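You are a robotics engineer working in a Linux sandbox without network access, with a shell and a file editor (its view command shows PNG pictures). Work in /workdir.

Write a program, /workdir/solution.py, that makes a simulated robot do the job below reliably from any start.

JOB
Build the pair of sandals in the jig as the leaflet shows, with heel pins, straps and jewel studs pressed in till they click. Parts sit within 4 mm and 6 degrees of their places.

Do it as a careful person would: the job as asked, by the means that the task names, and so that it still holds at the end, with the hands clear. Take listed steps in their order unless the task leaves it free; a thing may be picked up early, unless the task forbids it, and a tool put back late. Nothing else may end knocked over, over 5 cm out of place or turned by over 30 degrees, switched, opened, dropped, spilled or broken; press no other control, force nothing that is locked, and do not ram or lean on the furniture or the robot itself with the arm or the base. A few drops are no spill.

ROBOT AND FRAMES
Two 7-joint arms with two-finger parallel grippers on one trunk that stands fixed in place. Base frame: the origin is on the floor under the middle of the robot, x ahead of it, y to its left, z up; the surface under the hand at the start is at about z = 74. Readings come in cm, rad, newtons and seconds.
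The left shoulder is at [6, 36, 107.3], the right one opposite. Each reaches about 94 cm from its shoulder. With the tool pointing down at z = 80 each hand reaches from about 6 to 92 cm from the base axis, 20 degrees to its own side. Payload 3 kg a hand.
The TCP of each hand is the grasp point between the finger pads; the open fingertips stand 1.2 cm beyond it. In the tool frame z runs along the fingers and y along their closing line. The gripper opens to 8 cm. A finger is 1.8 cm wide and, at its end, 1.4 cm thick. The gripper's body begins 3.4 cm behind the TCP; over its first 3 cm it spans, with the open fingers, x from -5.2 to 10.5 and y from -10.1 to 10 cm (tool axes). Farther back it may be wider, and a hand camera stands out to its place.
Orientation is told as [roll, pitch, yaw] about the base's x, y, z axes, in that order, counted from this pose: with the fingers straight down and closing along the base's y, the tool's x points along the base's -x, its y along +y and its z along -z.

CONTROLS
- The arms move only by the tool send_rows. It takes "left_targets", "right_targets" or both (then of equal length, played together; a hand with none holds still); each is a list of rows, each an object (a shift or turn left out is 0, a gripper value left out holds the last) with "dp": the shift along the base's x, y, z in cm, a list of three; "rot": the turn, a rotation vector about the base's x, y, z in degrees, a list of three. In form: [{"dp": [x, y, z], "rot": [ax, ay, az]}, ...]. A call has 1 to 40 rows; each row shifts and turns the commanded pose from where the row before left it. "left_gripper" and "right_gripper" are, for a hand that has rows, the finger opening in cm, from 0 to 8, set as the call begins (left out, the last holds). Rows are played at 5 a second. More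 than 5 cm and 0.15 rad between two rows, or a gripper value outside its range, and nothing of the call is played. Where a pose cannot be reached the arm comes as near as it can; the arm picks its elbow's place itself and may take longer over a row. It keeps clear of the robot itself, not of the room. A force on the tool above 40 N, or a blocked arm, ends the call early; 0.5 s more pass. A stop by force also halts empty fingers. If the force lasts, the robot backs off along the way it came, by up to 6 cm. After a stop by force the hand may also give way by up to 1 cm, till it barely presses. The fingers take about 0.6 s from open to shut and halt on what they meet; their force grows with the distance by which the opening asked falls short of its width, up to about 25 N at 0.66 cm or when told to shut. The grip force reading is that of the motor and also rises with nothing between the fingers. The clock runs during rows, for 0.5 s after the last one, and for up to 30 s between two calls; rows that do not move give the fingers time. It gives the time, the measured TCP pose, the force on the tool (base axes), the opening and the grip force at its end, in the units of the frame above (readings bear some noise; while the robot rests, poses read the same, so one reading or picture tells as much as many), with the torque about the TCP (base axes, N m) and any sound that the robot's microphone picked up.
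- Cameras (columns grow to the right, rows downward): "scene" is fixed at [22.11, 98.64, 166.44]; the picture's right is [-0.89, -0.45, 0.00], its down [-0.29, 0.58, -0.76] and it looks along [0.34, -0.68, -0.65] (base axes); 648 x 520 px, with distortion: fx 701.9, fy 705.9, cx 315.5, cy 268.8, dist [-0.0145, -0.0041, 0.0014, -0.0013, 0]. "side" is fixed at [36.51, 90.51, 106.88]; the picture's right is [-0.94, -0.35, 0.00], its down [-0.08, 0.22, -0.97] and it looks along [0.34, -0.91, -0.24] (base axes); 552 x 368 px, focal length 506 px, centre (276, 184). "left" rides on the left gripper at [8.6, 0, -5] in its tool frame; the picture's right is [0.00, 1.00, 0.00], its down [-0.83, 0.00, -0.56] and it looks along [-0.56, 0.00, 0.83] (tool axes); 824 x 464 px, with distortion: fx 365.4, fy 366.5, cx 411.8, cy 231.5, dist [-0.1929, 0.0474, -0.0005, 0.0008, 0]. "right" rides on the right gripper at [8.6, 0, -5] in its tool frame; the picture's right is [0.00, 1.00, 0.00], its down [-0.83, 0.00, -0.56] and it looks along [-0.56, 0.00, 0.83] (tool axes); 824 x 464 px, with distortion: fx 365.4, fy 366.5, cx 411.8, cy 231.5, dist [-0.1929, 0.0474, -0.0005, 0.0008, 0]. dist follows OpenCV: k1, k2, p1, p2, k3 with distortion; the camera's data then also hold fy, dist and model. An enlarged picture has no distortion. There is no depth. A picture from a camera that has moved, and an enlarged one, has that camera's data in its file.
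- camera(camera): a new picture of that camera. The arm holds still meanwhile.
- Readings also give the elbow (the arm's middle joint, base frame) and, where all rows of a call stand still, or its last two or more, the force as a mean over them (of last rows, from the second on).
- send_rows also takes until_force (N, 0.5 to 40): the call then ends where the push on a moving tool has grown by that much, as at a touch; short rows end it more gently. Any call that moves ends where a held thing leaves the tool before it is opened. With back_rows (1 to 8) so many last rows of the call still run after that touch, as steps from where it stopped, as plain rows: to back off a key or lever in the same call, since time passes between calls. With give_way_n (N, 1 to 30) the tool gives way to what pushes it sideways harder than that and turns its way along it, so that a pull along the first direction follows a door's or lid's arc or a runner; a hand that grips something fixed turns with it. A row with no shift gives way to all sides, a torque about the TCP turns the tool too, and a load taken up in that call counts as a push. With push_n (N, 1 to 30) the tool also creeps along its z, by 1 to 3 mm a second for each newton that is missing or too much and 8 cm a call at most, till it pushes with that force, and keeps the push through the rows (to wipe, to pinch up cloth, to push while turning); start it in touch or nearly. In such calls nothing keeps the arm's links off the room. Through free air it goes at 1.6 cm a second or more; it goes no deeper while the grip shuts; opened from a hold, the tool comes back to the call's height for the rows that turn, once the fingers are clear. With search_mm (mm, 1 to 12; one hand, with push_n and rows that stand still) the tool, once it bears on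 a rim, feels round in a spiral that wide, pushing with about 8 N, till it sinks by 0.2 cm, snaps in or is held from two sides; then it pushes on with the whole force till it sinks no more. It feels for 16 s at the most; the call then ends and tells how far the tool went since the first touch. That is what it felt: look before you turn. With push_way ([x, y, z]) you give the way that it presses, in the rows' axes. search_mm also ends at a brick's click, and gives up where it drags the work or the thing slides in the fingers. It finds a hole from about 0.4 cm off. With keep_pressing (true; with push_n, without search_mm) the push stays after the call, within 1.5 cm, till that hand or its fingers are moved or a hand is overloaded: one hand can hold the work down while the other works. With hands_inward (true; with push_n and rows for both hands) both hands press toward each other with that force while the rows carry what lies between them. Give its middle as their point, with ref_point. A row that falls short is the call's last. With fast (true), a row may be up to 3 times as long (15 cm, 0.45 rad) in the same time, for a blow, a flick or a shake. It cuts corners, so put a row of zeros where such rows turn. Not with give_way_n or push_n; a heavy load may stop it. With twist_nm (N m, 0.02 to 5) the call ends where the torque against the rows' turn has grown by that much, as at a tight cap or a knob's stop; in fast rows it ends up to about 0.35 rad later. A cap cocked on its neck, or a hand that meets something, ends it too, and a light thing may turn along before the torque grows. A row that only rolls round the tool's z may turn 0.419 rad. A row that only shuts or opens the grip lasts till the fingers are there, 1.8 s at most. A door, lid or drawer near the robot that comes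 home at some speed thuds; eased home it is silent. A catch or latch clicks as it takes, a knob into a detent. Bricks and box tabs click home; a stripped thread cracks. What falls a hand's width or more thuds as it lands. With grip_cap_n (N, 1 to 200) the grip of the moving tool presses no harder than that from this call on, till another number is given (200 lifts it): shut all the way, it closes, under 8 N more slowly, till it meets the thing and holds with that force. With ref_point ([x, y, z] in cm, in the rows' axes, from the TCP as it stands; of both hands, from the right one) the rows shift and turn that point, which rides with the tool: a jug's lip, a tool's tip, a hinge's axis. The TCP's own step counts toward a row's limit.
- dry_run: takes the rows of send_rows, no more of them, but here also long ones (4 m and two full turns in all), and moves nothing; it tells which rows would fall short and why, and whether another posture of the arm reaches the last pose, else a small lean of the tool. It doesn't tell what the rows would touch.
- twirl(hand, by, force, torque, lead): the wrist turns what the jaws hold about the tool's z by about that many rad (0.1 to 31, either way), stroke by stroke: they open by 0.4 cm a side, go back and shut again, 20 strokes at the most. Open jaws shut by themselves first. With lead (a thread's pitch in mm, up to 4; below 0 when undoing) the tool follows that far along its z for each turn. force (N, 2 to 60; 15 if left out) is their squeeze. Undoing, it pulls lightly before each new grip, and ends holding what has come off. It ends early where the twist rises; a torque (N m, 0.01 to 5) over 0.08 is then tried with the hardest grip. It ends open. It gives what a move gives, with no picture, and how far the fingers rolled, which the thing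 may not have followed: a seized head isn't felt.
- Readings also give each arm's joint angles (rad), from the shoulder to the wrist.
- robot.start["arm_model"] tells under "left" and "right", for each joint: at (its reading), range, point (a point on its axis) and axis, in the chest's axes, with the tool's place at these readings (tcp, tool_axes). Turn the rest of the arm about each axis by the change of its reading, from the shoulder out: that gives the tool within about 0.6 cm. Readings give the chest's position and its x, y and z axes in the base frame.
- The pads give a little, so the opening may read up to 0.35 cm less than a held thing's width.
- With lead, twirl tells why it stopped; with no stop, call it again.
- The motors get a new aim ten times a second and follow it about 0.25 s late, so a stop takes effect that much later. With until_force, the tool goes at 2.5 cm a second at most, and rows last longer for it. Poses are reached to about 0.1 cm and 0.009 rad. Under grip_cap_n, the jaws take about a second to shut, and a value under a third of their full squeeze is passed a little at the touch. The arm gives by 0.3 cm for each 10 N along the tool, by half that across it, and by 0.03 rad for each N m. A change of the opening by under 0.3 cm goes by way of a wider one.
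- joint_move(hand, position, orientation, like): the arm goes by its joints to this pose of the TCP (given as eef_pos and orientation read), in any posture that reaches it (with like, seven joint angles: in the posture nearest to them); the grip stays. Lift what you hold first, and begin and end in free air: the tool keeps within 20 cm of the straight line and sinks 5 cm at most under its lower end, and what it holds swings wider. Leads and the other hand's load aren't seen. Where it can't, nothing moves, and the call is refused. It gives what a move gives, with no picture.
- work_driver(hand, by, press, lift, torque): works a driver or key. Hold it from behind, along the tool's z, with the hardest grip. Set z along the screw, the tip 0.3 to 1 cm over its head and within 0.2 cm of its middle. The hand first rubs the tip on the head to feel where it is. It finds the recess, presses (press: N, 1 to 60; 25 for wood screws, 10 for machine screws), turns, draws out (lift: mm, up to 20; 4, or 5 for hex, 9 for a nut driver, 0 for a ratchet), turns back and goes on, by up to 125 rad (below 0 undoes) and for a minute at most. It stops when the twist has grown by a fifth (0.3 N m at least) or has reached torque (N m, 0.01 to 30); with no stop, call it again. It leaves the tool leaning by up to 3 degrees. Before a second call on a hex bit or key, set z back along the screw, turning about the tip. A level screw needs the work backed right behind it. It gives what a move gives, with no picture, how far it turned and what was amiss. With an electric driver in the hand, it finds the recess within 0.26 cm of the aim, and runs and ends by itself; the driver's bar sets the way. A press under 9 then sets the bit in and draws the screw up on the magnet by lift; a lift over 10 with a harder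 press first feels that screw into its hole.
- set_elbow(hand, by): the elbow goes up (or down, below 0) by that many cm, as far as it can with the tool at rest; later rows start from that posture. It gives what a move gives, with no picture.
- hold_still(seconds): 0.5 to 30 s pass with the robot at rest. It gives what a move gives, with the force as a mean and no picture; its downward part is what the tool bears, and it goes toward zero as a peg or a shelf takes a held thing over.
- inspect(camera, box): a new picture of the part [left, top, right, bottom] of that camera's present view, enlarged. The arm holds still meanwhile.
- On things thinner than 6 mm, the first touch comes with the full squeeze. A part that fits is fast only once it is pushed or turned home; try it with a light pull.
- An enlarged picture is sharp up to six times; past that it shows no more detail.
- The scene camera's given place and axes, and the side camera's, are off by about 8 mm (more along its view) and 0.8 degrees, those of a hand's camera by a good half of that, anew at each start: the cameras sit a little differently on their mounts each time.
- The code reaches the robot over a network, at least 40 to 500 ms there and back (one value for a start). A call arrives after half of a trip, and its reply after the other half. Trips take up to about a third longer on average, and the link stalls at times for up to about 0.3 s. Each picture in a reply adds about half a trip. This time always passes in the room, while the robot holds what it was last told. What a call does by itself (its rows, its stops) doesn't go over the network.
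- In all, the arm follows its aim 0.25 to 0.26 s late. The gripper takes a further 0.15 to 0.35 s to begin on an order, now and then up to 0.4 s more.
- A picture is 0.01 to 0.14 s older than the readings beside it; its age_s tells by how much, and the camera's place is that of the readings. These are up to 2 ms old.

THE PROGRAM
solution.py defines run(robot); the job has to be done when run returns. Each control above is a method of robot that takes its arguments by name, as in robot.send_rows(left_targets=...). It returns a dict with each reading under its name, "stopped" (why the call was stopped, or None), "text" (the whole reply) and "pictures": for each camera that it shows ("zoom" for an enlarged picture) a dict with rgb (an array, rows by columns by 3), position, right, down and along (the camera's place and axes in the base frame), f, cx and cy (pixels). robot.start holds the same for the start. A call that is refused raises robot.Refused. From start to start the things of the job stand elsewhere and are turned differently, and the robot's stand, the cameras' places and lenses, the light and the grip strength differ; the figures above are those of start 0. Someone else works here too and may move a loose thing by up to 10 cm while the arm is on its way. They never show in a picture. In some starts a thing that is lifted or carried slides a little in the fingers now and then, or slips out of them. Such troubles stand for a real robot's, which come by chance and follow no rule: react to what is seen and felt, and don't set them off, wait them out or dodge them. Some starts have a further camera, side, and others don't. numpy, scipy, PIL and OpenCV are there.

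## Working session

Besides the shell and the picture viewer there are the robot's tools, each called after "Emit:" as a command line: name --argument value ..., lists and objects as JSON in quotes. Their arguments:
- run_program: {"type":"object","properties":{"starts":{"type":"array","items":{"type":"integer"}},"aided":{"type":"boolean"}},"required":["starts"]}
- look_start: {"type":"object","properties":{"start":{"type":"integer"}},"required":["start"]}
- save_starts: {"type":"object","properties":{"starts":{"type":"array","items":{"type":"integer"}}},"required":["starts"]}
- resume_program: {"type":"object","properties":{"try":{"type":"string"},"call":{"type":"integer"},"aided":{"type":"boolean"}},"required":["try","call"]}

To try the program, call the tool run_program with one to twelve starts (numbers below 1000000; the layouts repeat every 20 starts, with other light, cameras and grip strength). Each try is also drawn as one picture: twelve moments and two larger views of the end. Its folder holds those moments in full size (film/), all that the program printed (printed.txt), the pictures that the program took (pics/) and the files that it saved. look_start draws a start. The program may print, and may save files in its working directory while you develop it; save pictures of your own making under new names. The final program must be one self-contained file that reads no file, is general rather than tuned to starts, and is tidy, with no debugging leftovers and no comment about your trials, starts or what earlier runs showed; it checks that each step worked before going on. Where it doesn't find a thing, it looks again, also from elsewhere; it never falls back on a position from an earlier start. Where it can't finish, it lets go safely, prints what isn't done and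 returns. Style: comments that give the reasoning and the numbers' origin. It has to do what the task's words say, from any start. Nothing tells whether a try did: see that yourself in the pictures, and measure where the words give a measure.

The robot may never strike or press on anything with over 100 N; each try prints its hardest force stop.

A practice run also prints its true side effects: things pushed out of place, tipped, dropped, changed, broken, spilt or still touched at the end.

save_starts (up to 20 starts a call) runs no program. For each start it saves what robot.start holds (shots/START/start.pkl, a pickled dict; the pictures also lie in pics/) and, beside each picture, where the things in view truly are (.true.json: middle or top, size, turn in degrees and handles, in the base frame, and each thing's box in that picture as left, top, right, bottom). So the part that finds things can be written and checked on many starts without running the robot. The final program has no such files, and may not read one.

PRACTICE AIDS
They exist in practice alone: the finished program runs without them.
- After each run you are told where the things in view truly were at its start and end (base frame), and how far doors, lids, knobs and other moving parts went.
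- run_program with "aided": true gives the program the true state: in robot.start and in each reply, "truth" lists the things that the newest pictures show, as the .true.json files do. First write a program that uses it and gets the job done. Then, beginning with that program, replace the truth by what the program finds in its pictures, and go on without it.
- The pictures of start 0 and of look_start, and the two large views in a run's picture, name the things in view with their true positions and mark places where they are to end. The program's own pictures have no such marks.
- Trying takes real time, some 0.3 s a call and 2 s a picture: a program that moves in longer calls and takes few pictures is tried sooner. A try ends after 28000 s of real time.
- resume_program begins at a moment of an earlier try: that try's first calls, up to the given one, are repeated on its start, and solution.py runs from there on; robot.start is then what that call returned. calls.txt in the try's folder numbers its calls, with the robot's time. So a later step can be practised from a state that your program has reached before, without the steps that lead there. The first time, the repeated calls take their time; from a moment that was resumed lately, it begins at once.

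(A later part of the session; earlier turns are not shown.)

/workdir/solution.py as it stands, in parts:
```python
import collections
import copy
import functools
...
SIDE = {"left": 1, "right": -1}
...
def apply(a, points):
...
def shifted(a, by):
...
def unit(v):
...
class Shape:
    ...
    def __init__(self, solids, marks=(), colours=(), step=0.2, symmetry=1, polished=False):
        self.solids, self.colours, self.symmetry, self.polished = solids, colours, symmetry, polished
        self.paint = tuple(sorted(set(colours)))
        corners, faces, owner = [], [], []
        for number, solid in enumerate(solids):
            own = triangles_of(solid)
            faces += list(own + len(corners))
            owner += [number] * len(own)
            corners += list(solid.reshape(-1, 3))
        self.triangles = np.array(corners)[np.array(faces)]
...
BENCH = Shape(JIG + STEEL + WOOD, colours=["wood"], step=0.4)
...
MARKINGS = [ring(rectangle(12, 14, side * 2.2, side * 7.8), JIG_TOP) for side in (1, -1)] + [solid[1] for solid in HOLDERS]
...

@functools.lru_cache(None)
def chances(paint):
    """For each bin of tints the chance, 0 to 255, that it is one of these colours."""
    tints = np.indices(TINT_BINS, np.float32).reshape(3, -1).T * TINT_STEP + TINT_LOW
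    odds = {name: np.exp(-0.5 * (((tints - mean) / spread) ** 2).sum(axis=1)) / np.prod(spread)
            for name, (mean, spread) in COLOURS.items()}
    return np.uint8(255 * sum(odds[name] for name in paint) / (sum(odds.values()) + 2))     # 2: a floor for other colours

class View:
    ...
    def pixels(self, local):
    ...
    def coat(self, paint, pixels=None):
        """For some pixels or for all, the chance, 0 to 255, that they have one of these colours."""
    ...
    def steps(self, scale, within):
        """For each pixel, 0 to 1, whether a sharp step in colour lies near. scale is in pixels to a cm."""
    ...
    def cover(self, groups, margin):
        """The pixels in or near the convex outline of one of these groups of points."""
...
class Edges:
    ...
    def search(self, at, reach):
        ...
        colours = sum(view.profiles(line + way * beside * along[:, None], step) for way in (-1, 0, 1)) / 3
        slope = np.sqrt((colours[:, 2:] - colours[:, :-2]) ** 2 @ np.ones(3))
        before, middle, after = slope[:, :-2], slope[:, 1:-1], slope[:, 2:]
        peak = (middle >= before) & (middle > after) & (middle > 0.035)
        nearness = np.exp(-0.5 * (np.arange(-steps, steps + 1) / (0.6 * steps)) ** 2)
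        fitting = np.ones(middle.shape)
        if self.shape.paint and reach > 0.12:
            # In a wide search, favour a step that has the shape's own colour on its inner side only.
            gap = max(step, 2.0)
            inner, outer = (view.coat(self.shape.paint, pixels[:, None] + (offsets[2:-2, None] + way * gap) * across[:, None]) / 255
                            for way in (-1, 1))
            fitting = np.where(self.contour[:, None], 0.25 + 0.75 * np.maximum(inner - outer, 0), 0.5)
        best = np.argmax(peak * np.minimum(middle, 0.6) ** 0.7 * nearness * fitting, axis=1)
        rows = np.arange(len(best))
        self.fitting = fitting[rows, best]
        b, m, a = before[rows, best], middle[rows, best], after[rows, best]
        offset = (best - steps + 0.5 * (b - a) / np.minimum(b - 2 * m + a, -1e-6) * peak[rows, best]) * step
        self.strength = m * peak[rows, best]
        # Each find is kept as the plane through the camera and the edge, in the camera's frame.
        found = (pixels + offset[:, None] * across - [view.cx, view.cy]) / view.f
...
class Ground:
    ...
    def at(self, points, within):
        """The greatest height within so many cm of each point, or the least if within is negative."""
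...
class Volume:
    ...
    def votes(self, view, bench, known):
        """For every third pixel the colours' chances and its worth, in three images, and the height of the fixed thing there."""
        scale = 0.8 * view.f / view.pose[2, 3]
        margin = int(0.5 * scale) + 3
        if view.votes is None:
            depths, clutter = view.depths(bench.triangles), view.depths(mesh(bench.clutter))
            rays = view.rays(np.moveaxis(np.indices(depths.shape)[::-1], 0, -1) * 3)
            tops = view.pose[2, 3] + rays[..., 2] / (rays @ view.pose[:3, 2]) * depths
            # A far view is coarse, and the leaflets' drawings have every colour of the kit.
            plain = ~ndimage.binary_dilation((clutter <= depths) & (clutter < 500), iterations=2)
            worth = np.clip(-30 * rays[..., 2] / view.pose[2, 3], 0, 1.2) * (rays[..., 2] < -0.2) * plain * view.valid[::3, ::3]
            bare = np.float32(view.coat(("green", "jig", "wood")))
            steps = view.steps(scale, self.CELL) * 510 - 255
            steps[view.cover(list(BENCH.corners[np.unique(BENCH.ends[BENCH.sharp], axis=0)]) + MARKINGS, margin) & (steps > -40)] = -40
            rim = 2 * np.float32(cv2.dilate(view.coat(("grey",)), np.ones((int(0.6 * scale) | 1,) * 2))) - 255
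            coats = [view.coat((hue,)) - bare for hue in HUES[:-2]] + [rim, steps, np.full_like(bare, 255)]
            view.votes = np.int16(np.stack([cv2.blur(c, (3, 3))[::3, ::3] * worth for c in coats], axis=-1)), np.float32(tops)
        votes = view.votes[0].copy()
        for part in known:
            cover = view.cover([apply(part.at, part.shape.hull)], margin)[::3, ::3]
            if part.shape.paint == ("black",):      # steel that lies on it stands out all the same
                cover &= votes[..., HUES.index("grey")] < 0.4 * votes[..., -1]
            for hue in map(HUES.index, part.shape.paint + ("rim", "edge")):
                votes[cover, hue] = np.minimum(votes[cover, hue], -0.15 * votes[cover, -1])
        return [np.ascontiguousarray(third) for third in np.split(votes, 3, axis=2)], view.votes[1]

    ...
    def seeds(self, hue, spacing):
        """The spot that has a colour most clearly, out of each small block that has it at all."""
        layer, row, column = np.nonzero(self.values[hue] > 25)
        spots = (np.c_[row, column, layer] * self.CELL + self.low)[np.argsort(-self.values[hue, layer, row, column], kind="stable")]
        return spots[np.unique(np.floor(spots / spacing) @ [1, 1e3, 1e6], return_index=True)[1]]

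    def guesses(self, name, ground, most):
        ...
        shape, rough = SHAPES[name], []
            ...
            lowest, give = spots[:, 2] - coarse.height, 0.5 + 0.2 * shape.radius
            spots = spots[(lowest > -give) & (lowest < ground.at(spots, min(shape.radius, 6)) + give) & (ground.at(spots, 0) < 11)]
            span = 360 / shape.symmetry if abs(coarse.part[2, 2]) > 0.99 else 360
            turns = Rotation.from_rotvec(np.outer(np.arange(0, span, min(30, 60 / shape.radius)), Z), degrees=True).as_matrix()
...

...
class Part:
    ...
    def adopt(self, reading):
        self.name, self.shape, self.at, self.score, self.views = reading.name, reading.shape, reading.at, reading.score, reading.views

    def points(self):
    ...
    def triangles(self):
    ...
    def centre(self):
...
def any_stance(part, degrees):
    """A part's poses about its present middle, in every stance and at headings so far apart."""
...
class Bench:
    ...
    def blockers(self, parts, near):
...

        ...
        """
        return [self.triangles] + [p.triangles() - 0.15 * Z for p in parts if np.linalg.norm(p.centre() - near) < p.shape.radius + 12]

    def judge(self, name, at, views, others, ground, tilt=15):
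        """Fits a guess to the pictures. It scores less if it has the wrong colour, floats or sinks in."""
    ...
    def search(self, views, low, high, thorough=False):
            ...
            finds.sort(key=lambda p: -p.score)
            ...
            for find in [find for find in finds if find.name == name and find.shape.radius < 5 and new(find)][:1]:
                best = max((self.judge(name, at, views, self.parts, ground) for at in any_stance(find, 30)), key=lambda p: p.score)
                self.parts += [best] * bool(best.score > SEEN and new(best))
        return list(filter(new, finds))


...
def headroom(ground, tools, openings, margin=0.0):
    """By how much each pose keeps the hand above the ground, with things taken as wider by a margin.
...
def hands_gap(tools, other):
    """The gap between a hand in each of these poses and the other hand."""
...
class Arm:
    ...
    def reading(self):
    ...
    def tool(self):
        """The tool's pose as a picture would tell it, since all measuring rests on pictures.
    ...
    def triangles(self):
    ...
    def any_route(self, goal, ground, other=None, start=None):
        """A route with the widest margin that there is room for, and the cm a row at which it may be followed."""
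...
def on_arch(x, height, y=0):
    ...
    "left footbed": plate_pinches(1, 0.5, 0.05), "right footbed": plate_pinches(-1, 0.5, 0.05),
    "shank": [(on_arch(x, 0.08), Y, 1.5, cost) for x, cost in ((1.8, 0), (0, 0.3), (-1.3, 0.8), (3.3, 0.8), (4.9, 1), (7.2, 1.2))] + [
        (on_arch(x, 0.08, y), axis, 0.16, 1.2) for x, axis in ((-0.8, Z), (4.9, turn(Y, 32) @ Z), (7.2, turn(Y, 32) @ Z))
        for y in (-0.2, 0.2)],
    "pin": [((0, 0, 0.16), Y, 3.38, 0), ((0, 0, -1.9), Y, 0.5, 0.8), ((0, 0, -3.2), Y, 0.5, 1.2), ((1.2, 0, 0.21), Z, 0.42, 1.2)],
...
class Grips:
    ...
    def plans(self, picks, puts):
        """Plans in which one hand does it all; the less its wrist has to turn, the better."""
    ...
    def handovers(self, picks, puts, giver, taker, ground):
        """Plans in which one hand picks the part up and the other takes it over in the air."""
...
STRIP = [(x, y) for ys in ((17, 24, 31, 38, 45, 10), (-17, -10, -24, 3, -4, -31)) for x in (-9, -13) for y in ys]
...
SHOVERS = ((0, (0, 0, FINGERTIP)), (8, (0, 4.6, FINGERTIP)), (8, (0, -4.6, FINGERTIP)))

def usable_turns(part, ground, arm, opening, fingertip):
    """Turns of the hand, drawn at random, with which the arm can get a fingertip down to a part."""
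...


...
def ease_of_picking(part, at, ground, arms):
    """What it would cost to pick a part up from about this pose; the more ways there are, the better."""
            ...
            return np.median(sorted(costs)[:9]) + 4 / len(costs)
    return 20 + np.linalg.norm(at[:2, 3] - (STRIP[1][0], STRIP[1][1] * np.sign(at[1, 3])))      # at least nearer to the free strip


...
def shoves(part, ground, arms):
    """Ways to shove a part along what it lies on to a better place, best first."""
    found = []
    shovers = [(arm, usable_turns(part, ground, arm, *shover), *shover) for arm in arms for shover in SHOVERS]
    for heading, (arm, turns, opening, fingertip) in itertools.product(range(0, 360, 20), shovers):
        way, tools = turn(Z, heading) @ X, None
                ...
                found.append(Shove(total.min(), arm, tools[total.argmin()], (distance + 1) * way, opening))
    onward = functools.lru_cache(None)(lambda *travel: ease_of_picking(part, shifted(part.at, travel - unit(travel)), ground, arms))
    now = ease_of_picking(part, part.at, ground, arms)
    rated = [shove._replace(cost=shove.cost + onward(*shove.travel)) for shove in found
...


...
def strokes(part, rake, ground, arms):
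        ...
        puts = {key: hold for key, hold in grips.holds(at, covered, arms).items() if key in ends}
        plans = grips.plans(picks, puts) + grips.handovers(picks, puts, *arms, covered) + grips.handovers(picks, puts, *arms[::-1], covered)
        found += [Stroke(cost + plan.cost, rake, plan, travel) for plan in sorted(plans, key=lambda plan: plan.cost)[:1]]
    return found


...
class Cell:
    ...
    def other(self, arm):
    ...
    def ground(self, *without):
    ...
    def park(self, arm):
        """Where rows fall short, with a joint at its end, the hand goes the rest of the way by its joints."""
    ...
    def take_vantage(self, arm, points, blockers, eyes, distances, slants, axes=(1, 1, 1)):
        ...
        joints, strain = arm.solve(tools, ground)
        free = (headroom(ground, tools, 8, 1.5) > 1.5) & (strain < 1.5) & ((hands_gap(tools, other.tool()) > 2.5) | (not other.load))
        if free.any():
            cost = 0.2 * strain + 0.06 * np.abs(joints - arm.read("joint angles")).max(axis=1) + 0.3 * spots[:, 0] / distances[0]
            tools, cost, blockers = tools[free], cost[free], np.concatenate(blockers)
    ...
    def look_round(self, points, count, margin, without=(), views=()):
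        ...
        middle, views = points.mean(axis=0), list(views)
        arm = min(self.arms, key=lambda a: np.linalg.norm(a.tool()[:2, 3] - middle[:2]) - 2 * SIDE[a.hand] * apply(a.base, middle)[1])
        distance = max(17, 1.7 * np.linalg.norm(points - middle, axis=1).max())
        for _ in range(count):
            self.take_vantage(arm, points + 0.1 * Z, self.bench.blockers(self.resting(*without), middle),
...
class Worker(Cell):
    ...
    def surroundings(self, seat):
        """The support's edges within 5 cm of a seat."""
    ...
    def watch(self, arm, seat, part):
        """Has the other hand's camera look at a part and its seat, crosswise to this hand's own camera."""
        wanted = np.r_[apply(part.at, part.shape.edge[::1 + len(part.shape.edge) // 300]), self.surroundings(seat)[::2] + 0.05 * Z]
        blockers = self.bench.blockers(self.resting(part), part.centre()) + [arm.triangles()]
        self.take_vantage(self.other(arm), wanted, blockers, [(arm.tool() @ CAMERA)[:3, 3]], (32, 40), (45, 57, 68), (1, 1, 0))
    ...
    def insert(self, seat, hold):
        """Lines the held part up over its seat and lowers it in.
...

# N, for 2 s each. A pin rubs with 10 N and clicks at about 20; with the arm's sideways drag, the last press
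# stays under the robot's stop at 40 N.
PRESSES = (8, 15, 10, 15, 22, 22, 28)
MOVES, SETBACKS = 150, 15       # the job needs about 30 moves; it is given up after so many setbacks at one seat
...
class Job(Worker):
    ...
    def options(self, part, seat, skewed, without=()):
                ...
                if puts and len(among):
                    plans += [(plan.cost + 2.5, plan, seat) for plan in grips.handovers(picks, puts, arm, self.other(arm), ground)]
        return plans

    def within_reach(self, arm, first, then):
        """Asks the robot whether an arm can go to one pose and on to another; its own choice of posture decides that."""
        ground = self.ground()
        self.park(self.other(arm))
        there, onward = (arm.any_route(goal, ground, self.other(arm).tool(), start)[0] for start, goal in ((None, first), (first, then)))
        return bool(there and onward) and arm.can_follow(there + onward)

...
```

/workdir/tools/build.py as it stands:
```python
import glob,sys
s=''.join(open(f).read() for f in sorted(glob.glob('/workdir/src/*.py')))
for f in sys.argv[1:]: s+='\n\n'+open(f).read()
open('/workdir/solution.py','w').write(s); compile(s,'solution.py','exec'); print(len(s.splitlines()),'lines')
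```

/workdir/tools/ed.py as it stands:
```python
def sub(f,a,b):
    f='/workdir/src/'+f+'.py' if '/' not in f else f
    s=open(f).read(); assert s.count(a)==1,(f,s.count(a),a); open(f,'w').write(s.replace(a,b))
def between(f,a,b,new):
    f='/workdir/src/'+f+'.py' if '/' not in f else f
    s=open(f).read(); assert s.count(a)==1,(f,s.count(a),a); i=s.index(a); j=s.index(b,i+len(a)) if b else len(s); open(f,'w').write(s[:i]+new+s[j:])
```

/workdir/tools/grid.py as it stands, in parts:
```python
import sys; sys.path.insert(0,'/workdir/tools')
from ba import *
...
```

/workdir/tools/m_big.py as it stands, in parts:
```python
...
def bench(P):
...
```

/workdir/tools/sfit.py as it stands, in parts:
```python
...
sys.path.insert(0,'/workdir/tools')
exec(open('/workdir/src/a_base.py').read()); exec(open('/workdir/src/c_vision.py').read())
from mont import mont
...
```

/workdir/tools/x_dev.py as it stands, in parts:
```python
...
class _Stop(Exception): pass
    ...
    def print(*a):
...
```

```bash
cd /workdir; cp -r src src_bak10; cat > /tmp/e.py <<'E'
import sys; sys.path.insert(0,'/workdir/tools')
from ed import sub
sub('a_base','import collections\n','''"""Builds the pair of sandals in the jig, in the leaflet's order.

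The hands' cameras survey the bench. Each part is found by its colour and then measured by fitting its model's edges
to the pictures. Whatever lies on the jig is laid aside, and the parts go in one by one: a grip is planned that suits
both the place where a part lies and its seat, if need be with a handover; part and seat are measured together; the
part is lowered in, pressed till it clicks where it has a catch, and looked at again. After a slip, or where a part has
been moved, the program finds out anew how things stand and goes on from there.
"""

import collections
''')
sub('a_base','''        self.solids, self.colours, self.symmetry, self.polished = solids, colours, symmetry, polished''','''        self.colours, self.symmetry, self.polished = colours, symmetry, polished''')
sub('c_vision','''            gap = max(step, 2.0)
            inner, outer = (view.coat(self.shape.paint, pixels[:, None] + (offsets[2:-2, None] + way * gap) * across[:, None]) / 255
                            for way in (-1, 1))
''','''            sides = (offsets[2:-2, None] + way * max(step, 2.0) for way in (-1, 1))
            inner, outer = (view.coat(self.shape.paint, pixels[:, None] + side * across[:, None]) / 255 for side in sides)
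''')
sub('d_search','''            steps[view.cover(list(BENCH.corners[np.unique(BENCH.ends[BENCH.sharp], axis=0)]) + MARKINGS, margin) & (steps > -40)] = -40
''','''            fixed = list(BENCH.corners[np.unique(BENCH.ends[BENCH.sharp], axis=0)]) + MARKINGS
            steps[view.cover(fixed, margin) & (steps > -40)] = -40
''')
sub('d_search','''        spots = (np.c_[row, column, layer] * self.CELL + self.low)[np.argsort(-self.values[hue, layer, row, column], kind="stable")]
''','''        order = np.argsort(-self.values[hue, layer, row, column], kind="stable")
        spots = np.c_[row, column, layer][order] * self.CELL + self.low
''')
sub('d_search','''            spots = spots[(lowest > -give) & (lowest < ground.at(spots, min(shape.radius, 6)) + give) & (ground.at(spots, 0) < 11)]
''','''            resting = (lowest > -give) & (lowest < ground.at(spots, min(shape.radius, 6)) + give)
            spots = spots[resting & (ground.at(spots, 0) < 11)]
''')
sub('d_search','''        self.name, self.shape, self.at, self.score, self.views = reading.name, reading.shape, reading.at, reading.score, reading.views
''','''        self.name, self.shape, self.at = reading.name, reading.shape, reading.at
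        self.score, self.views = reading.score, reading.views
''')
sub('d_search','''        return [self.triangles] + [p.triangles() - 0.15 * Z for p in parts if np.linalg.norm(p.centre() - near) < p.shape.radius + 12]
''','''        close = [p for p in parts if np.linalg.norm(p.centre() - near) < p.shape.radius + 12]
        return [self.triangles] + [p.triangles() - 0.15 * Z for p in close]
''')
sub('d_search','''                best = max((self.judge(name, at, views, self.parts, ground) for at in any_stance(find, 30)), key=lambda p: p.score)
''','''                readings = (self.judge(name, at, views, self.parts, ground) for at in any_stance(find, 30))
                best = max(readings, key=lambda p: p.score)
''')
sub('f_plan','''    "shank": [(on_arch(x, 0.08), Y, 1.5, cost) for x, cost in ((1.8, 0), (0, 0.3), (-1.3, 0.8), (3.3, 0.8), (4.9, 1), (7.2, 1.2))] + [
''','''    "shank": [(on_arch(x, 0.08), Y, 1.5, cost)
              for x, cost in ((1.8, 0), (0, 0.3), (-1.3, 0.8), (3.3, 0.8), (4.9, 1), (7.2, 1.2))] + [
''')
sub('f_plan','''    return 20 + np.linalg.norm(at[:2, 3] - (STRIP[1][0], STRIP[1][1] * np.sign(at[1, 3])))      # at least nearer to the free strip
''','''    strip = STRIP[1][0], STRIP[1][1] * np.sign(at[1, 3])       # with no way at all, the nearer to the free strip the better
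    return 20 + np.linalg.norm(at[:2, 3] - strip)
''')
sub('f_plan','''def usable_turns(part, ground, arm, opening, fingertip):''','''def usable_turns(part, ground, arm, fingertip):''')
sub('f_plan','''    found = []
    shovers = [(arm, usable_turns(part, ground, arm, *shover), *shover) for arm in arms for shover in SHOVERS]
''','''    @functools.lru_cache(None)
    def onward(*travel):
        return ease_of_picking(part, shifted(part.at, travel - unit(travel)), ground, arms)

    found = []
    shovers = [(arm, usable_turns(part, ground, arm, tip), opening, tip) for arm in arms for opening, tip in SHOVERS]
''')
sub('f_plan','''    onward = functools.lru_cache(None)(lambda *travel: ease_of_picking(part, shifted(part.at, travel - unit(travel)), ground, arms))
''','')
sub('f_plan','''        plans = grips.plans(picks, puts) + grips.handovers(picks, puts, *arms, covered) + grips.handovers(picks, puts, *arms[::-1], covered)
''','''        plans = grips.plans(picks, puts)
        for giver, taker in itertools.permutations(arms):
            plans += grips.handovers(picks, puts, giver, taker, covered)
''')
sub('g_cell','''        free = (headroom(ground, tools, 8, 1.5) > 1.5) & (strain < 1.5) & ((hands_gap(tools, other.tool()) > 2.5) | (not other.load))
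''','''        free = (headroom(ground, tools, 8, 1.5) > 1.5) & (strain < 1.5)
        free &= (hands_gap(tools, other.tool()) > 2.5) | (not other.load)
''')
sub('g_cell','''        arm = min(self.arms, key=lambda a: np.linalg.norm(a.tool()[:2, 3] - middle[:2]) - 2 * SIDE[a.hand] * apply(a.base, middle)[1])
''','''        arm = min(self.arms, key=lambda a: np.linalg.norm(a.tool()[:2, 3] - middle[:2])
                  - 2 * SIDE[a.hand] * apply(a.base, middle)[1])
''')
sub('h_work','''        wanted = np.r_[apply(part.at, part.shape.edge[::1 + len(part.shape.edge) // 300]), self.surroundings(seat)[::2] + 0.05 * Z]
''','''        edges = apply(part.at, part.shape.edge[::1 + len(part.shape.edge) // 300])
        wanted = np.r_[edges, self.surroundings(seat)[::2] + 0.05 * Z]
''')
sub('i_job','''                    plans += [(plan.cost + 2.5, plan, seat) for plan in grips.handovers(picks, puts, arm, self.other(arm), ground)]
''','''                    passed = grips.handovers(picks, puts, arm, self.other(arm), ground)
                    plans += [(plan.cost + 2.5, plan, seat) for plan in passed]
''')
sub('i_job','''        ground = self.ground()
        self.park(self.other(arm))
        there, onward = (arm.any_route(goal, ground, self.other(arm).tool(), start)[0] for start, goal in ((None, first), (first, then)))
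''','''        ground, other = self.ground(), self.other(arm)
        self.park(other)
        there, onward = (arm.any_route(goal, ground, other.tool(), start)[0] for start, goal in ((None, first), (first, then)))
''')
sub('i_job','''# N, for 2 s each. A pin rubs with 10 N and clicks at about 20; with the arm's sideways drag, the last press
# stays under the robot's stop at 40 N.
''','''# N, for 2 s each. A pin rubs with 10 N and clicks at about 20; with the arm's sideways drag, the last press
# stays under the robot's stop at 40 N. The third one is light, as a strap is rubbed to and fro under it.
''')
E
python /tmp/e.py && python tools/build.py && awk 'length>130' solution.py | wc -l; grep -n "usable_turns" tools/*.py | head -3; python -c "
import time;t=time.time()
import solution;print(time.time()-t)"; python tools/build.py tools/x_dev.py
```

```text
2939 lines
0
tools/t6.py:5:shovers = [(arm, usable_turns(part, ground, arm, *shover), *shover) for arm in arms for shover in SHOVERS]
1.085326910018921
3106 lines
```

Emit:
run_program --starts '[212,215,216,239,227,226,229]' --aided true

```text
start 212: the program ran to its end; ended at 1772 s after 1012 calls; force stops 0; side effects: none; picture: runs/034_start212/film.png
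truly, at the start (base frame, cm): heel tip middle [77.9, 8.9, 75.3], turned 57.0 degrees; pegged heel middle [90.6, 33.2, 76.2], turned 80.0 degrees; left slotted sole middle [55.1, 11.5, 76.8], turned 180.0 degrees; bent shank middle [61.4, 45.9, 75.0], turned 67.0 degrees; left footbed middle [61.1, 34.6, 77.2], turned 0.0 degrees; heel tip middle [78.3, -4.7, 75.3], turned -134.0 degrees; pegged heel middle [89.2, -30.3, 76.2], turned 26.0 degrees; right slotted sole middle [61.1, -9.5, 77.3], turned 0.0 degrees; bent shank middle [50.0, -34.8, 74.1], turned -174.0 degrees; right footbed middle [61.1, -20.6, 77.2], turned 0.0 degrees; padded heel pin middle [75.0, 49.4, 74.9], turned 100.0 degrees; tall silver strap middle [79.9, 41.9, 77.0], turned -69.0 degrees; low glitter strap middle [75.2, 22.2, 76.3], turned 78.0 degrees; jewel stud middle [56.0, 26.9, 75.2], turned 131.0 degrees; padded heel pin middle [66.8, -0.2, 75.7], turned 109.0 degrees; tall silver strap middle [56.0, -0.5, 77.6], turned 109.0 degrees
truly, at the end (base frame, cm): heel tip middle [52.3, 12.1, 75.7], turned 0.0 degrees; pegged heel middle [52.2, 12.1, 77.6], turned 0.0 degrees; left slotted sole middle [61.0, 12.1, 77.1], turned 0.0 degrees; bent shank middle [55.7, 12.1, 77.6], turned 0.0 degrees; left footbed middle [61.0, 12.1, 77.6], turned 0.0 degrees; heel tip middle [52.3, 2.1, 75.7], turned -1.0 degrees; pegged heel middle [52.2, 2.1, 77.6], turned 0.0 degrees; right slotted sole middle [61.0, 2.1, 77.1], turned 0.0 degrees; bent shank middle [55.7, 2.2, 77.6], turned 0.0 degrees; right footbed middle [61.0, 2.1, 77.6], turned 0.0 degrees; padded heel pin middle [52.5, 12.1, 77.7], turned -118.0 degrees; tall silver strap middle [64.4, 12.1, 77.7], turned -180.0 degrees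; low glitter strap middle [68.4, 12.1, 76.9], turned -180.0 degrees; jewel stud middle [64.4, 12.1, 80.7], turned 130.0 degrees; padded heel pin middle [52.5, 2.1, 77.7], turned -134.0 degrees; tall silver strap middle [64.4, 2.1, 77.7], turned 0.0 degrees
183 Setback: the heel tip slipped out of the right hand
218 Setback: the heel tip slipped out of the right hand
864 Setback: the fingers would be in the way of the low strap

start 215: the program ran to its end; ended at 1796 s after 1117 calls; force stops 0; side effects: none; picture: runs/034_start215/film.png
truly, at the start (base frame, cm): heel tip middle [79.0, 1.8, 75.3], turned 1.0 degrees; pegged heel middle [72.4, 14.6, 76.6], turned -15.0 degrees; left slotted sole middle [51.1, 0.7, 77.3], turned -109.0 degrees; bent shank middle [48.6, 31.3, 77.0], turned 171.0 degrees; left footbed middle [61.1, 24.6, 77.2], turned 0.0 degrees; heel tip middle [79.6, -8.5, 75.3], turned -20.0 degrees; pegged heel middle [75.5, -46.1, 76.2], turned -104.0 degrees; right slotted sole middle [65.9, -19.9, 76.8], turned 0.0 degrees; bent shank middle [49.6, -41.6, 74.1], turned -180.0 degrees; right footbed middle [61.1, -30.6, 77.2], turned 0.0 degrees; padded heel pin middle [64.2, -2.0, 75.7], turned -53.0 degrees; tall silver strap middle [88.4, 27.9, 76.8], turned -21.0 degrees; low glitter strap middle [84.5, 38.2, 75.9], turned -164.0 degrees; jewel stud middle [69.7, 2.2, 75.6], turned 99.0 degrees; padded heel pin middle [78.8, -30.2, 76.1], turned 24.0 degrees; tall silver strap middle [64.6, -42.1, 77.0], turned 49.0 degrees
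truly, at the end (base frame, cm): heel tip middle [52.4, 2.0, 75.7], turned 0.0 degrees; pegged heel middle [52.3, 2.0, 77.6], turned 0.0 degrees; left slotted sole middle [61.1, 2.0, 77.1], turned 0.0 degrees; bent shank middle [55.8, 1.9, 77.6], turned 0.0 degrees; left footbed middle [61.1, 2.0, 77.6], turned 0.0 degrees; heel tip middle [52.3, -8.0, 75.7], turned 0.0 degrees; pegged heel middle [52.2, -8.0, 77.6], turned 0.0 degrees; right slotted sole middle [61.0, -8.0, 77.1], turned 0.0 degrees; bent shank middle [55.7, -8.0, 77.6], turned 0.0 degrees; right footbed middle [61.0, -8.0, 77.6], turned 0.0 degrees; padded heel pin middle [52.7, 2.0, 77.7], turned -61.0 degrees; tall silver strap middle [64.5, 2.0, 77.7], turned -179.0 degrees; low glitter strap middle [68.5, 2.0, 76.9], turned 1.0 degrees; jewel stud middle [64.5, 2.0, 80.7], turned 118.0 degrees; padded heel pin middle [52.6, -8.0, 77.8], turned -52.0 degrees; tall silver strap middle [64.4, -8.0, 77.7], turned 0.0 degrees
385 Setback: the shank slipped out of the right hand
478 Setback: the left footbed slipped out of the left hand
517 Setback: the shank isn't down in its place
675 Setback: the tall strap slipped out of the left hand
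879 Setback: the stud slipped out of the left hand
1076 Setback: the right sandal is out of its nest

start 216: the program ran to its end; ended at 1572 s after 1013 calls; force stops 0; side effects: none; picture: runs/034_start216/film.png
truly, at the start (base frame, cm): heel tip middle [80.0, 16.2, 75.3], turned 0.0 degrees; pegged heel middle [79.5, 23.2, 76.6], turned 0.0 degrees; left slotted sole middle [61.1, 28.5, 77.3], turned 0.0 degrees; bent shank middle [55.8, 47.8, 77.5], turned 0.0 degrees; left footbed middle [61.1, 39.6, 77.2], turned 0.0 degrees; heel tip middle [78.7, 9.3, 75.3], turned -2.0 degrees; pegged heel middle [57.4, -3.9, 76.6], turned 129.0 degrees; right slotted sole middle [50.8, 10.5, 76.7], turned 18.0 degrees; bent shank middle [48.2, -4.9, 76.9], turned 157.0 degrees; right footbed middle [61.1, -15.6, 77.2], turned 0.0 degrees; padded heel pin middle [71.4, 16.0, 75.7], turned 136.0 degrees; tall silver strap middle [78.6, 51.2, 76.8], turned -163.0 degrees; low glitter strap middle [67.5, 47.6, 76.3], turned 116.0 degrees; jewel stud middle [88.2, 41.7, 74.8], turned -100.0 degrees; padded heel pin middle [82.0, -27.5, 74.9], turned -15.0 degrees; tall silver strap middle [93.2, -16.6, 76.8], turned 60.0 degrees
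truly, at the end (base frame, cm): heel tip middle [52.3, 17.0, 75.7], turned 0.0 degrees; pegged heel middle [52.2, 17.0, 77.6], turned 0.0 degrees; left slotted sole middle [61.0, 17.0, 77.1], turned 0.0 degrees; bent shank middle [55.7, 17.0, 77.6], turned -1.0 degrees; left footbed middle [61.0, 17.0, 77.6], turned 0.0 degrees; heel tip middle [52.3, 6.9, 75.7], turned 1.0 degrees; pegged heel middle [52.2, 6.9, 77.6], turned 1.0 degrees; right slotted sole middle [61.1, 7.0, 77.1], turned 1.0 degrees; bent shank middle [55.7, 7.0, 77.6], turned 1.0 degrees; right footbed middle [61.1, 7.0, 77.6], turned 1.0 degrees; padded heel pin middle [52.6, 17.0, 77.8], turned 179.0 degrees; tall silver strap middle [64.4, 17.0, 77.7], turned 0.0 degrees; low glitter strap middle [68.4, 17.1, 76.9], turned -180.0 degrees; jewel stud middle [64.4, 17.0, 80.7], turned 105.0 degrees; padded heel pin middle [52.5, 6.9, 77.9], turned -73.0 degrees; tall silver strap middle [64.5, 7.0, 77.7], turned -179.0 degrees
416 Setback: the hand met something on its way to the shank
743 Setback: the left footbed of the left sandal doesn't lie as it did
991 Setback: the left sandal is out of its nest

start 239: the program ran to its end; ended at 1473 s after 926 calls; force stops 0; side effects: none; picture: runs/034_start239/film.png
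truly, at the start (base frame, cm): heel tip middle [77.1, 16.7, 75.3], turned 6.0 degrees; pegged heel middle [73.2, 24.0, 76.6], turned 175.0 degrees; left slotted sole middle [53.2, 8.1, 76.6], turned -7.0 degrees; bent shank middle [69.6, 44.3, 74.3], turned 110.0 degrees; left footbed middle [61.1, 34.6, 77.2], turned 0.0 degrees; heel tip middle [80.2, 9.3, 75.3], turned -131.0 degrees; pegged heel middle [78.5, -2.9, 76.6], turned -179.0 degrees; right slotted sole middle [61.1, -9.5, 77.3], turned 0.0 degrees; bent shank middle [50.9, -34.0, 74.1], turned 17.0 degrees; right footbed middle [61.1, -20.6, 77.2], turned 0.0 degrees; padded heel pin middle [55.2, 17.3, 75.3], turned 65.0 degrees; tall silver strap middle [61.7, 17.9, 77.4], turned -177.0 degrees; low glitter strap middle [70.1, 4.3, 76.7], turned 166.0 degrees; jewel stud middle [76.9, 29.9, 76.4], turned -103.0 degrees; padded heel pin middle [92.4, -25.8, 74.9], turned 164.0 degrees; tall silver strap middle [69.2, -30.0, 77.0], turned -137.0 degrees
truly, at the end (base frame, cm): heel tip middle [52.4, 12.0, 75.7], turned 0.0 degrees; pegged heel middle [52.3, 12.0, 77.6], turned 0.0 degrees; left slotted sole middle [61.1, 12.0, 77.1], turned 0.0 degrees; bent shank middle [55.8, 12.0, 77.6], turned 0.0 degrees; left footbed middle [61.1, 12.0, 77.6], turned 0.0 degrees; heel tip middle [52.4, 2.0, 75.7], turned 0.0 degrees; pegged heel middle [52.3, 2.1, 77.6], turned 0.0 degrees; right slotted sole middle [61.1, 2.1, 77.1], turned 0.0 degrees; bent shank middle [55.8, 2.1, 77.6], turned 0.0 degrees; right footbed middle [61.1, 2.1, 77.6], turned 0.0 degrees; padded heel pin middle [52.6, 12.0, 77.7], turned -103.0 degrees; tall silver strap middle [64.5, 12.0, 77.7], turned 180.0 degrees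; low glitter strap middle [68.5, 12.0, 76.9], turned 0.0 degrees; jewel stud middle [64.5, 12.0, 80.7], turned 98.0 degrees; padded heel pin middle [52.7, 2.0, 77.9], turned 94.0 degrees; tall silver strap middle [64.5, 2.1, 77.7], turned 0.0 degrees
334 Setback: the shank slipped out of the left hand
378 Setback: the shank slipped out of the left hand
699 Setback: the low strap slipped out of the left hand

start 227: the program ran to its end; ended at 1639 s after 880 calls; force stops 0; side effects: none; picture: runs/034_start227/film.png
truly, at the start (base frame, cm): heel tip middle [80.4, 7.9, 75.3], turned 4.0 degrees; pegged heel middle [76.4, 41.1, 76.2], turned -139.0 degrees; left slotted sole middle [48.1, 3.4, 76.4], turned -75.0 degrees; bent shank middle [55.8, 37.8, 77.5], turned 0.0 degrees; left footbed middle [61.1, 29.6, 77.2], turned 0.0 degrees; heel tip middle [75.3, 14.4, 75.3], turned -24.0 degrees; pegged heel middle [79.2, -12.1, 76.6], turned 1.0 degrees; right slotted sole middle [61.1, -14.5, 77.3], turned 0.0 degrees; bent shank middle [54.8, -39.2, 74.3], turned -113.0 degrees; right footbed middle [61.1, -25.6, 77.2], turned 0.0 degrees; padded heel pin middle [73.0, 20.7, 75.3], turned 151.0 degrees; tall silver strap middle [91.6, 35.1, 76.8], turned 134.0 degrees; low glitter strap middle [74.3, 6.9, 76.5], turned 166.0 degrees; jewel stud middle [67.0, 43.1, 74.8], turned 33.0 degrees; padded heel pin middle [71.9, -39.1, 74.9], turned 89.0 degrees; tall silver strap middle [93.9, -28.5, 76.8], turned -25.0 degrees
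truly, at the end (base frame, cm): heel tip middle [52.2, -3.0, 75.7], turned 1.0 degrees; pegged heel middle [52.2, 7.0, 77.6], turned 0.0 degrees; left slotted sole middle [61.0, 7.0, 77.1], turned 0.0 degrees; bent shank middle [55.7, 7.0, 77.6], turned 0.0 degrees; left footbed middle [61.0, 7.0, 77.6], turned 0.0 degrees; heel tip middle [52.3, 7.1, 75.7], turned -1.0 degrees; pegged heel middle [52.1, -3.0, 77.6], turned 1.0 degrees; right slotted sole middle [60.9, -3.0, 77.1], turned 0.0 degrees; bent shank middle [55.7, -3.0, 77.6], turned 0.0 degrees; right footbed middle [60.9, -3.0, 77.6], turned 0.0 degrees; padded heel pin middle [52.5, 7.1, 77.7], turned -3.0 degrees; tall silver strap middle [64.4, 7.0, 77.7], turned 0.0 degrees; low glitter strap middle [68.4, 7.0, 76.9], turned 0.0 degrees; jewel stud middle [64.4, 7.0, 80.7], turned 18.0 degrees; padded heel pin middle [52.5, -3.0, 77.8], turned -108.0 degrees; tall silver strap middle [64.3, -3.0, 77.7], turned 0.0 degrees
378 Setback: the shank isn't in the hand as it should be
399 Setback: the fingers would be in the way of the shank
664 Setback: the fingers didn't close on the tall strap as they should
solution.py:3014: UserWarning: Gimbal lock detected. Setting third angle to zero since it is not possible to uniquely determine all angles.
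  c = before(self, *a, **k) if before else None

start 226: the program ran to its end; ended at 1307 s after 821 calls; force stops 0; side effects: none; picture: runs/034_start226/film.png
truly, at the start (base frame, cm): heel tip middle [91.2, 40.0, 74.9], turned -161.0 degrees; pegged heel middle [77.2, 19.5, 76.6], turned 103.0 degrees; left slotted sole middle [61.1, 23.5, 77.3], turned 0.0 degrees; bent shank middle [60.5, 46.9, 74.1], turned -8.0 degrees; left footbed middle [61.1, 34.6, 77.2], turned 0.0 degrees; heel tip middle [79.6, -3.7, 75.3], turned -58.0 degrees; pegged heel middle [82.9, -30.1, 76.2], turned -149.0 degrees; right slotted sole middle [46.2, 1.7, 76.2], turned 84.0 degrees; bent shank middle [69.2, -33.5, 74.1], turned -156.0 degrees; right footbed middle [61.1, -20.6, 77.2], turned 0.0 degrees; padded heel pin middle [65.5, 4.3, 75.7], turned 45.0 degrees; tall silver strap middle [81.6, 42.2, 77.0], turned 176.0 degrees; low glitter strap middle [59.9, 12.3, 76.7], turned 89.0 degrees; jewel stud middle [71.2, 11.7, 75.6], turned 41.0 degrees; padded heel pin middle [73.5, 7.1, 75.4], turned 79.0 degrees; tall silver strap middle [74.3, -10.8, 77.2], turned 64.0 degrees
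truly, at the end (base frame, cm): heel tip middle [52.3, 12.1, 75.7], turned 0.0 degrees; pegged heel middle [52.3, 12.1, 77.6], turned 0.0 degrees; left slotted sole middle [61.1, 12.0, 77.1], turned 0.0 degrees; bent shank middle [55.8, 12.0, 77.6], turned -1.0 degrees; left footbed middle [61.1, 12.0, 77.6], turned -1.0 degrees; heel tip middle [52.3, 2.1, 75.7], turned 0.0 degrees; pegged heel middle [52.2, 2.1, 77.6], turned 0.0 degrees; right slotted sole middle [61.0, 2.0, 77.1], turned -1.0 degrees; bent shank middle [55.6, 2.0, 77.6], turned -1.0 degrees; right footbed middle [61.0, 2.0, 77.6], turned -1.0 degrees; padded heel pin middle [52.5, 2.1, 77.7], turned -97.0 degrees; tall silver strap middle [64.5, 12.0, 77.7], turned -1.0 degrees; low glitter strap middle [68.5, 11.9, 76.9], turned -1.0 degrees; jewel stud middle [64.5, 12.0, 80.7], turned 57.0 degrees; padded heel pin middle [52.6, 12.1, 77.8], turned -143.0 degrees; tall silver strap middle [64.4, 1.9, 77.7], turned 179.0 degrees

start 229: the program ran to its end; ended at 1271 s after 731 calls; force stops 0; side effects: none; picture: runs/034_start229/film.png
truly, at the start (base frame, cm): heel tip middle [73.7, 26.0, 75.3], turned 72.0 degrees; pegged heel middle [91.0, 40.0, 76.2], turned 78.0 degrees; left slotted sole middle [59.4, 10.3, 76.6], turned 180.0 degrees; bent shank middle [66.9, 48.6, 74.3], turned 78.0 degrees; left footbed middle [61.1, 34.6, 77.2], turned 0.0 degrees; heel tip middle [79.5, 3.0, 75.3], turned 0.0 degrees; pegged heel middle [79.2, -4.5, 76.6], turned -110.0 degrees; right slotted sole middle [61.1, -9.5, 77.3], turned 0.0 degrees; bent shank middle [85.2, -27.8, 74.1], turned 23.0 degrees; right footbed middle [61.1, -20.6, 77.2], turned 0.0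 degrees; padded heel pin middle [66.3, 24.8, 75.9], turned 10.0 degrees; tall silver strap middle [82.5, 48.3, 76.8], turned 44.0 degrees; low glitter strap middle [77.2, 31.2, 76.3], turned -97.0 degrees; jewel stud middle [89.9, 33.3, 74.8], turned 20.0 degrees; padded heel pin middle [79.8, -11.4, 77.3], turned 0.0 degrees; tall silver strap middle [69.9, -32.9, 77.0], turned -21.0 degrees
truly, at the end (base frame, cm): heel tip middle [52.3, 12.0, 75.7], turned 0.0 degrees; pegged heel middle [52.3, 12.0, 77.6], turned 1.0 degrees; left slotted sole middle [61.1, 12.0, 77.1], turned 1.0 degrees; bent shank middle [55.8, 12.0, 77.6], turned 1.0 degrees; left footbed middle [61.1, 12.1, 77.6], turned 1.0 degrees; heel tip middle [52.4, 2.0, 75.7], turned 0.0 degrees; pegged heel middle [52.3, 2.0, 77.6], turned 0.0 degrees; right slotted sole middle [61.1, 2.0, 77.1], turned 1.0 degrees; bent shank middle [55.8, 2.0, 77.6], turned 1.0 degrees; right footbed middle [61.1, 2.1, 77.6], turned 1.0 degrees; padded heel pin middle [52.6, 12.0, 77.8], turned -83.0 degrees; tall silver strap middle [64.5, 12.1, 77.7], turned -180.0 degrees; low glitter strap middle [68.5, 12.1, 76.9], turned -179.0 degrees; jewel stud middle [64.5, 12.1, 80.7], turned 136.0 degrees; padded heel pin middle [52.7, 2.0, 77.8], turned 48.0 degrees; tall silver strap middle [64.5, 2.1, 77.7], turned 0.0 degrees
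228 Setback: the left sole slipped out of the right hand
```

```bash
cd /workdir; for r in runs/034_*; do echo $r snaps $(grep -o "'heard': '[^']*'" $r/log.txt | sort | uniq -c | tr '\n' ' ') $(grep -c "Not " $r/log.txt); done; for k in 212 215 216 239; do echo == $k; grep -n "push_n': 10\|push_n': 1}\|pressed\|DISTURB\|PUT BACK\|Done: .*strap" runs/034_start$k/log.txt | cut -c1-170 | tail -22; done
```

```text
runs/034_start212 snaps 8 'heard': 'snap' 1 'heard': 'thud' 0
runs/034_start215 snaps 8 'heard': 'snap' 1 'heard': 'thud, thud' 0
runs/034_start216 snaps 8 'heard': 'snap' 0
runs/034_start226 snaps 8 'heard': 'snap' 0
runs/034_start227 snaps 8 'heard': 'snap' 0
runs/034_start229 snaps 8 'heard': 'snap' 0
runs/034_start239 snaps 8 'heard': 'snap' 0
== 212
810: 549  981 1406    pressed 0
904: 608 1099 1540       rows right 10 {'push_n': 10} stop: None F [0.7, -2.8, 9.9] op 0.0 {} ('', [52.61, 12.08, 82.9])
918: 617 1121 1570    pressed 1
981: 654 1192 1657       rows right 10 {'push_n': 10} stop: None F [3.2, -2.3, 10.1] op 0.02 {} ('', [52.39, 2.16, 83.01])
995: 663 1217 1686    pressed 1
1001: 665 1217 1689 DISTURB [12, 'left', 0, 0, 2.7]
1002: 665 1217 1689 PUT BACK left footbed of the left sandal [ 0.03  5.15  5.4   0.07 -0.   -0.02]
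1071: 707 1287 1794       rows left 10 {'push_n': 1} stop: None F [-0.1, 0.1, 0.5] op 0.0 {} ('', [64.38, 11.96, 81.81])
1077: 712 1293 1800    pressed 1
1082: 714 1293 1803 ## Done: tall strap of the left sandal
1088: 722 1301 1813 PUT BACK left footbed of the left sandal [ 0.04  4.45  5.67 -1.13  0.71  2.88]
1174: 778 1390 1938       rows right 10 {'push_n': 1} stop: None F [-0.6, -0.4, 1.8] op 0.0 {} ('', [64.36, 1.94, 81.71])
1182: 783 1403 1950    pressed 1
1187: 785 1403 1953 ## Done: tall strap of the right sandal
1241: 818 1453 2035       rows left 10 {'push_n': 1} stop: None F [-0.2, -0.8, 0.1] op 0.0 {} ('', [68.41, 12.18, 80.02])
1249: 823 1463 2045    pressed 1
1254: 825 1463 2048 ## Done: low strap of the left sandal
1401: 917 1623 2280       rows right 10 {'push_n': 1} stop: None F [-0.1, -0.2, 0.3] op 0.0 {} ('', [68.49, 2.12, 80.02])
1409: 922 1633 2291    pressed 1
1414: 924 1633 2294 ## Done: low strap of the right sandal
1531: 997 1750 2461    pressed 1
== 215
409: 279  457  760    pressed 0
735: 515  802 1236    pressed 0
890: 607  946 1430       rows left 10 {'push_n': 10} stop: None F [-1.0, 1.1, 9.7] op 0.01 {} ('', [52.76, 1.85, 82.67])
901: 614  962 1445    pressed 1
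971: 656 1026 1527       rows right 10 {'push_n': 10} stop: None F [-1.3, 0.0, 10.4] op 0.0 {} ('', [52.8, -7.98, 82.73])
982: 663 1041 1543    pressed 1
1106: 754 1174 1719       rows right 10 {'push_n': 1} stop: None F [0.0, -0.8, 2.6] op 0.01 {} ('', [64.52, 1.98, 81.69])
1114: 759 1183 1725    pressed 1
1119: 761 1183 1728 ## Done: tall strap of the left sandal
1167: 788 1224 1779 ## Done: tall strap of the right sandal
1217: 816 1268 1835 ## Done: low strap of the left sandal
1296: 864 1352 1934 ## Done: low strap of the right sandal
1568:1052 1697 2424 DISTURB [18, 'right', 0, 0, 3]
1569:1052 1697 2424 PUT BACK right footbed of the right sandal [ 0.03 -5.01  5.51  0.28  0.07  0.18]
1613:1085 1747 2496 PUT BACK right footbed of the right sandal [ 0.   -5.68  5.73 -0.21  0.7   3.03]
== 216
725: 493  737 1155    pressed 0
824: 551  836 1298       rows left 10 {'push_n': 10} stop: None F [-2.5, 0.3, 9.9] op 0.0 {} ('', [52.79, 17.06, 83.37])
834: 559  849 1317    pressed 1
933: 621  964 1445       rows right 10 {'push_n': 10} stop: None F [2.8, 1.6, 10.3] op 0.01 {} ('', [52.38, 7.0, 82.79])
944: 628  981 1462    pressed 1
1003: 659 1028 1527 ## Done: tall strap of the left sandal
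1087: 710 1133 1658 ## Done: tall strap of the right sandal
1088: 710 1133 1658 DISTURB [14, 'left', 0, 0.8, 0]
1089: 710 1133 1658 PUT BACK left footbed of the left sandal [ 0.04  5.01  5.47 -0.13 -0.14  0.27]
1186: 785 1246 1806 PUT BACK left footbed of the left sandal [-0.12  5.97  5.71  7.65 -1.32 -0.19]
1276: 841 1321 1919       rows left 10 {'push_n': 1} stop: None F [0.3, -0.1, 2.3] op 0.01 {} ('', [68.39, 17.02, 80.04])
1282: 846 1327 1926    pressed 1
1287: 848 1327 1929 ## Done: low strap of the left sandal
1297: 858 1341 1946 PUT BACK left footbed of the left sandal [ 0.09  4.95  5.66 -0.18  0.48 -0.15]
1373: 906 1414 2075 ## Done: low strap of the right sandal
1454: 957 1485 2185    pressed 1
== 239
795: 540  842 1283    pressed 0
856: 576  908 1381       rows left 10 {'push_n': 10} stop: None F [-2.5, 1.4, 10.2] op 0.0 {} ('', [52.69, 12.01, 82.96])
868: 584  928 1403    pressed 1
944: 631 1008 1506       rows left 10 {'push_n': 10} stop: None F [-1.0, 0.9, 9.6] op 0.01 {} ('', [52.72, 2.12, 82.85])
955: 638 1022 1520    pressed 1
1004: 665 1062 1578 ## Done: tall strap of the left sandal
1044: 687 1101 1631 ## Done: tall strap of the right sandal
1178: 784 1258 1844       rows left 10 {'push_n': 1} stop: None F [-0.4, 0.3, 0.6] op 0.0 {} ('', [68.56, 11.88, 80.03])
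1186: 789 1268 1854    pressed 1
1191: 791 1268 1856 ## Done: low strap of the left sandal
1227: 812 1300 1899 ## Done: low strap of the right sandal
1368: 906 1448 2099    pressed 1
```

```bash
cd /workdir/tools; export OMP_NUM_THREADS=1 PYTHONPATH=$PYTHONPATH:/workdir/tools; cat fin.py; python fin.py 034
```

```text
import sys,glob,cv2,numpy as np,os
ims=[]
for r in sys.argv[1:]:
  for d in sorted(glob.glob('/workdir/runs/'+r+'*')):
    fs=sorted(glob.glob(d+'/pics/*.png'),key=os.path.getmtime)
    fs=sorted(fs,key=lambda f:int(os.path.basename(f).split('_')[0]))
    z=[f for f in fs if 'zoom' in f][-3:]
    row=[]
    for f in (z[0],z[-1]):
        im=cv2.imread(f); s=min(480/im.shape[1],300/im.shape[0]); im=cv2.resize(im,None,fx=s,fy=s,interpolation=cv2.INTER_AREA)
        c=np.zeros((300,480,3),np.uint8); c[:im.shape[0],:im.shape[1]]=im; cv2.putText(c,os.path.basename(d)+' '+os.path.basename(f),(3,14),0,0.45,(0,255,255),1); row.append(c)
    ims.append(np.hstack(row))
if len(ims)%2: ims.append(ims[0]*0)
cv2.imwrite('/workdir/view/a.png',np.vstack([np.hstack(ims[i:i+2]) for i in range(0,len(ims),2)]))
```

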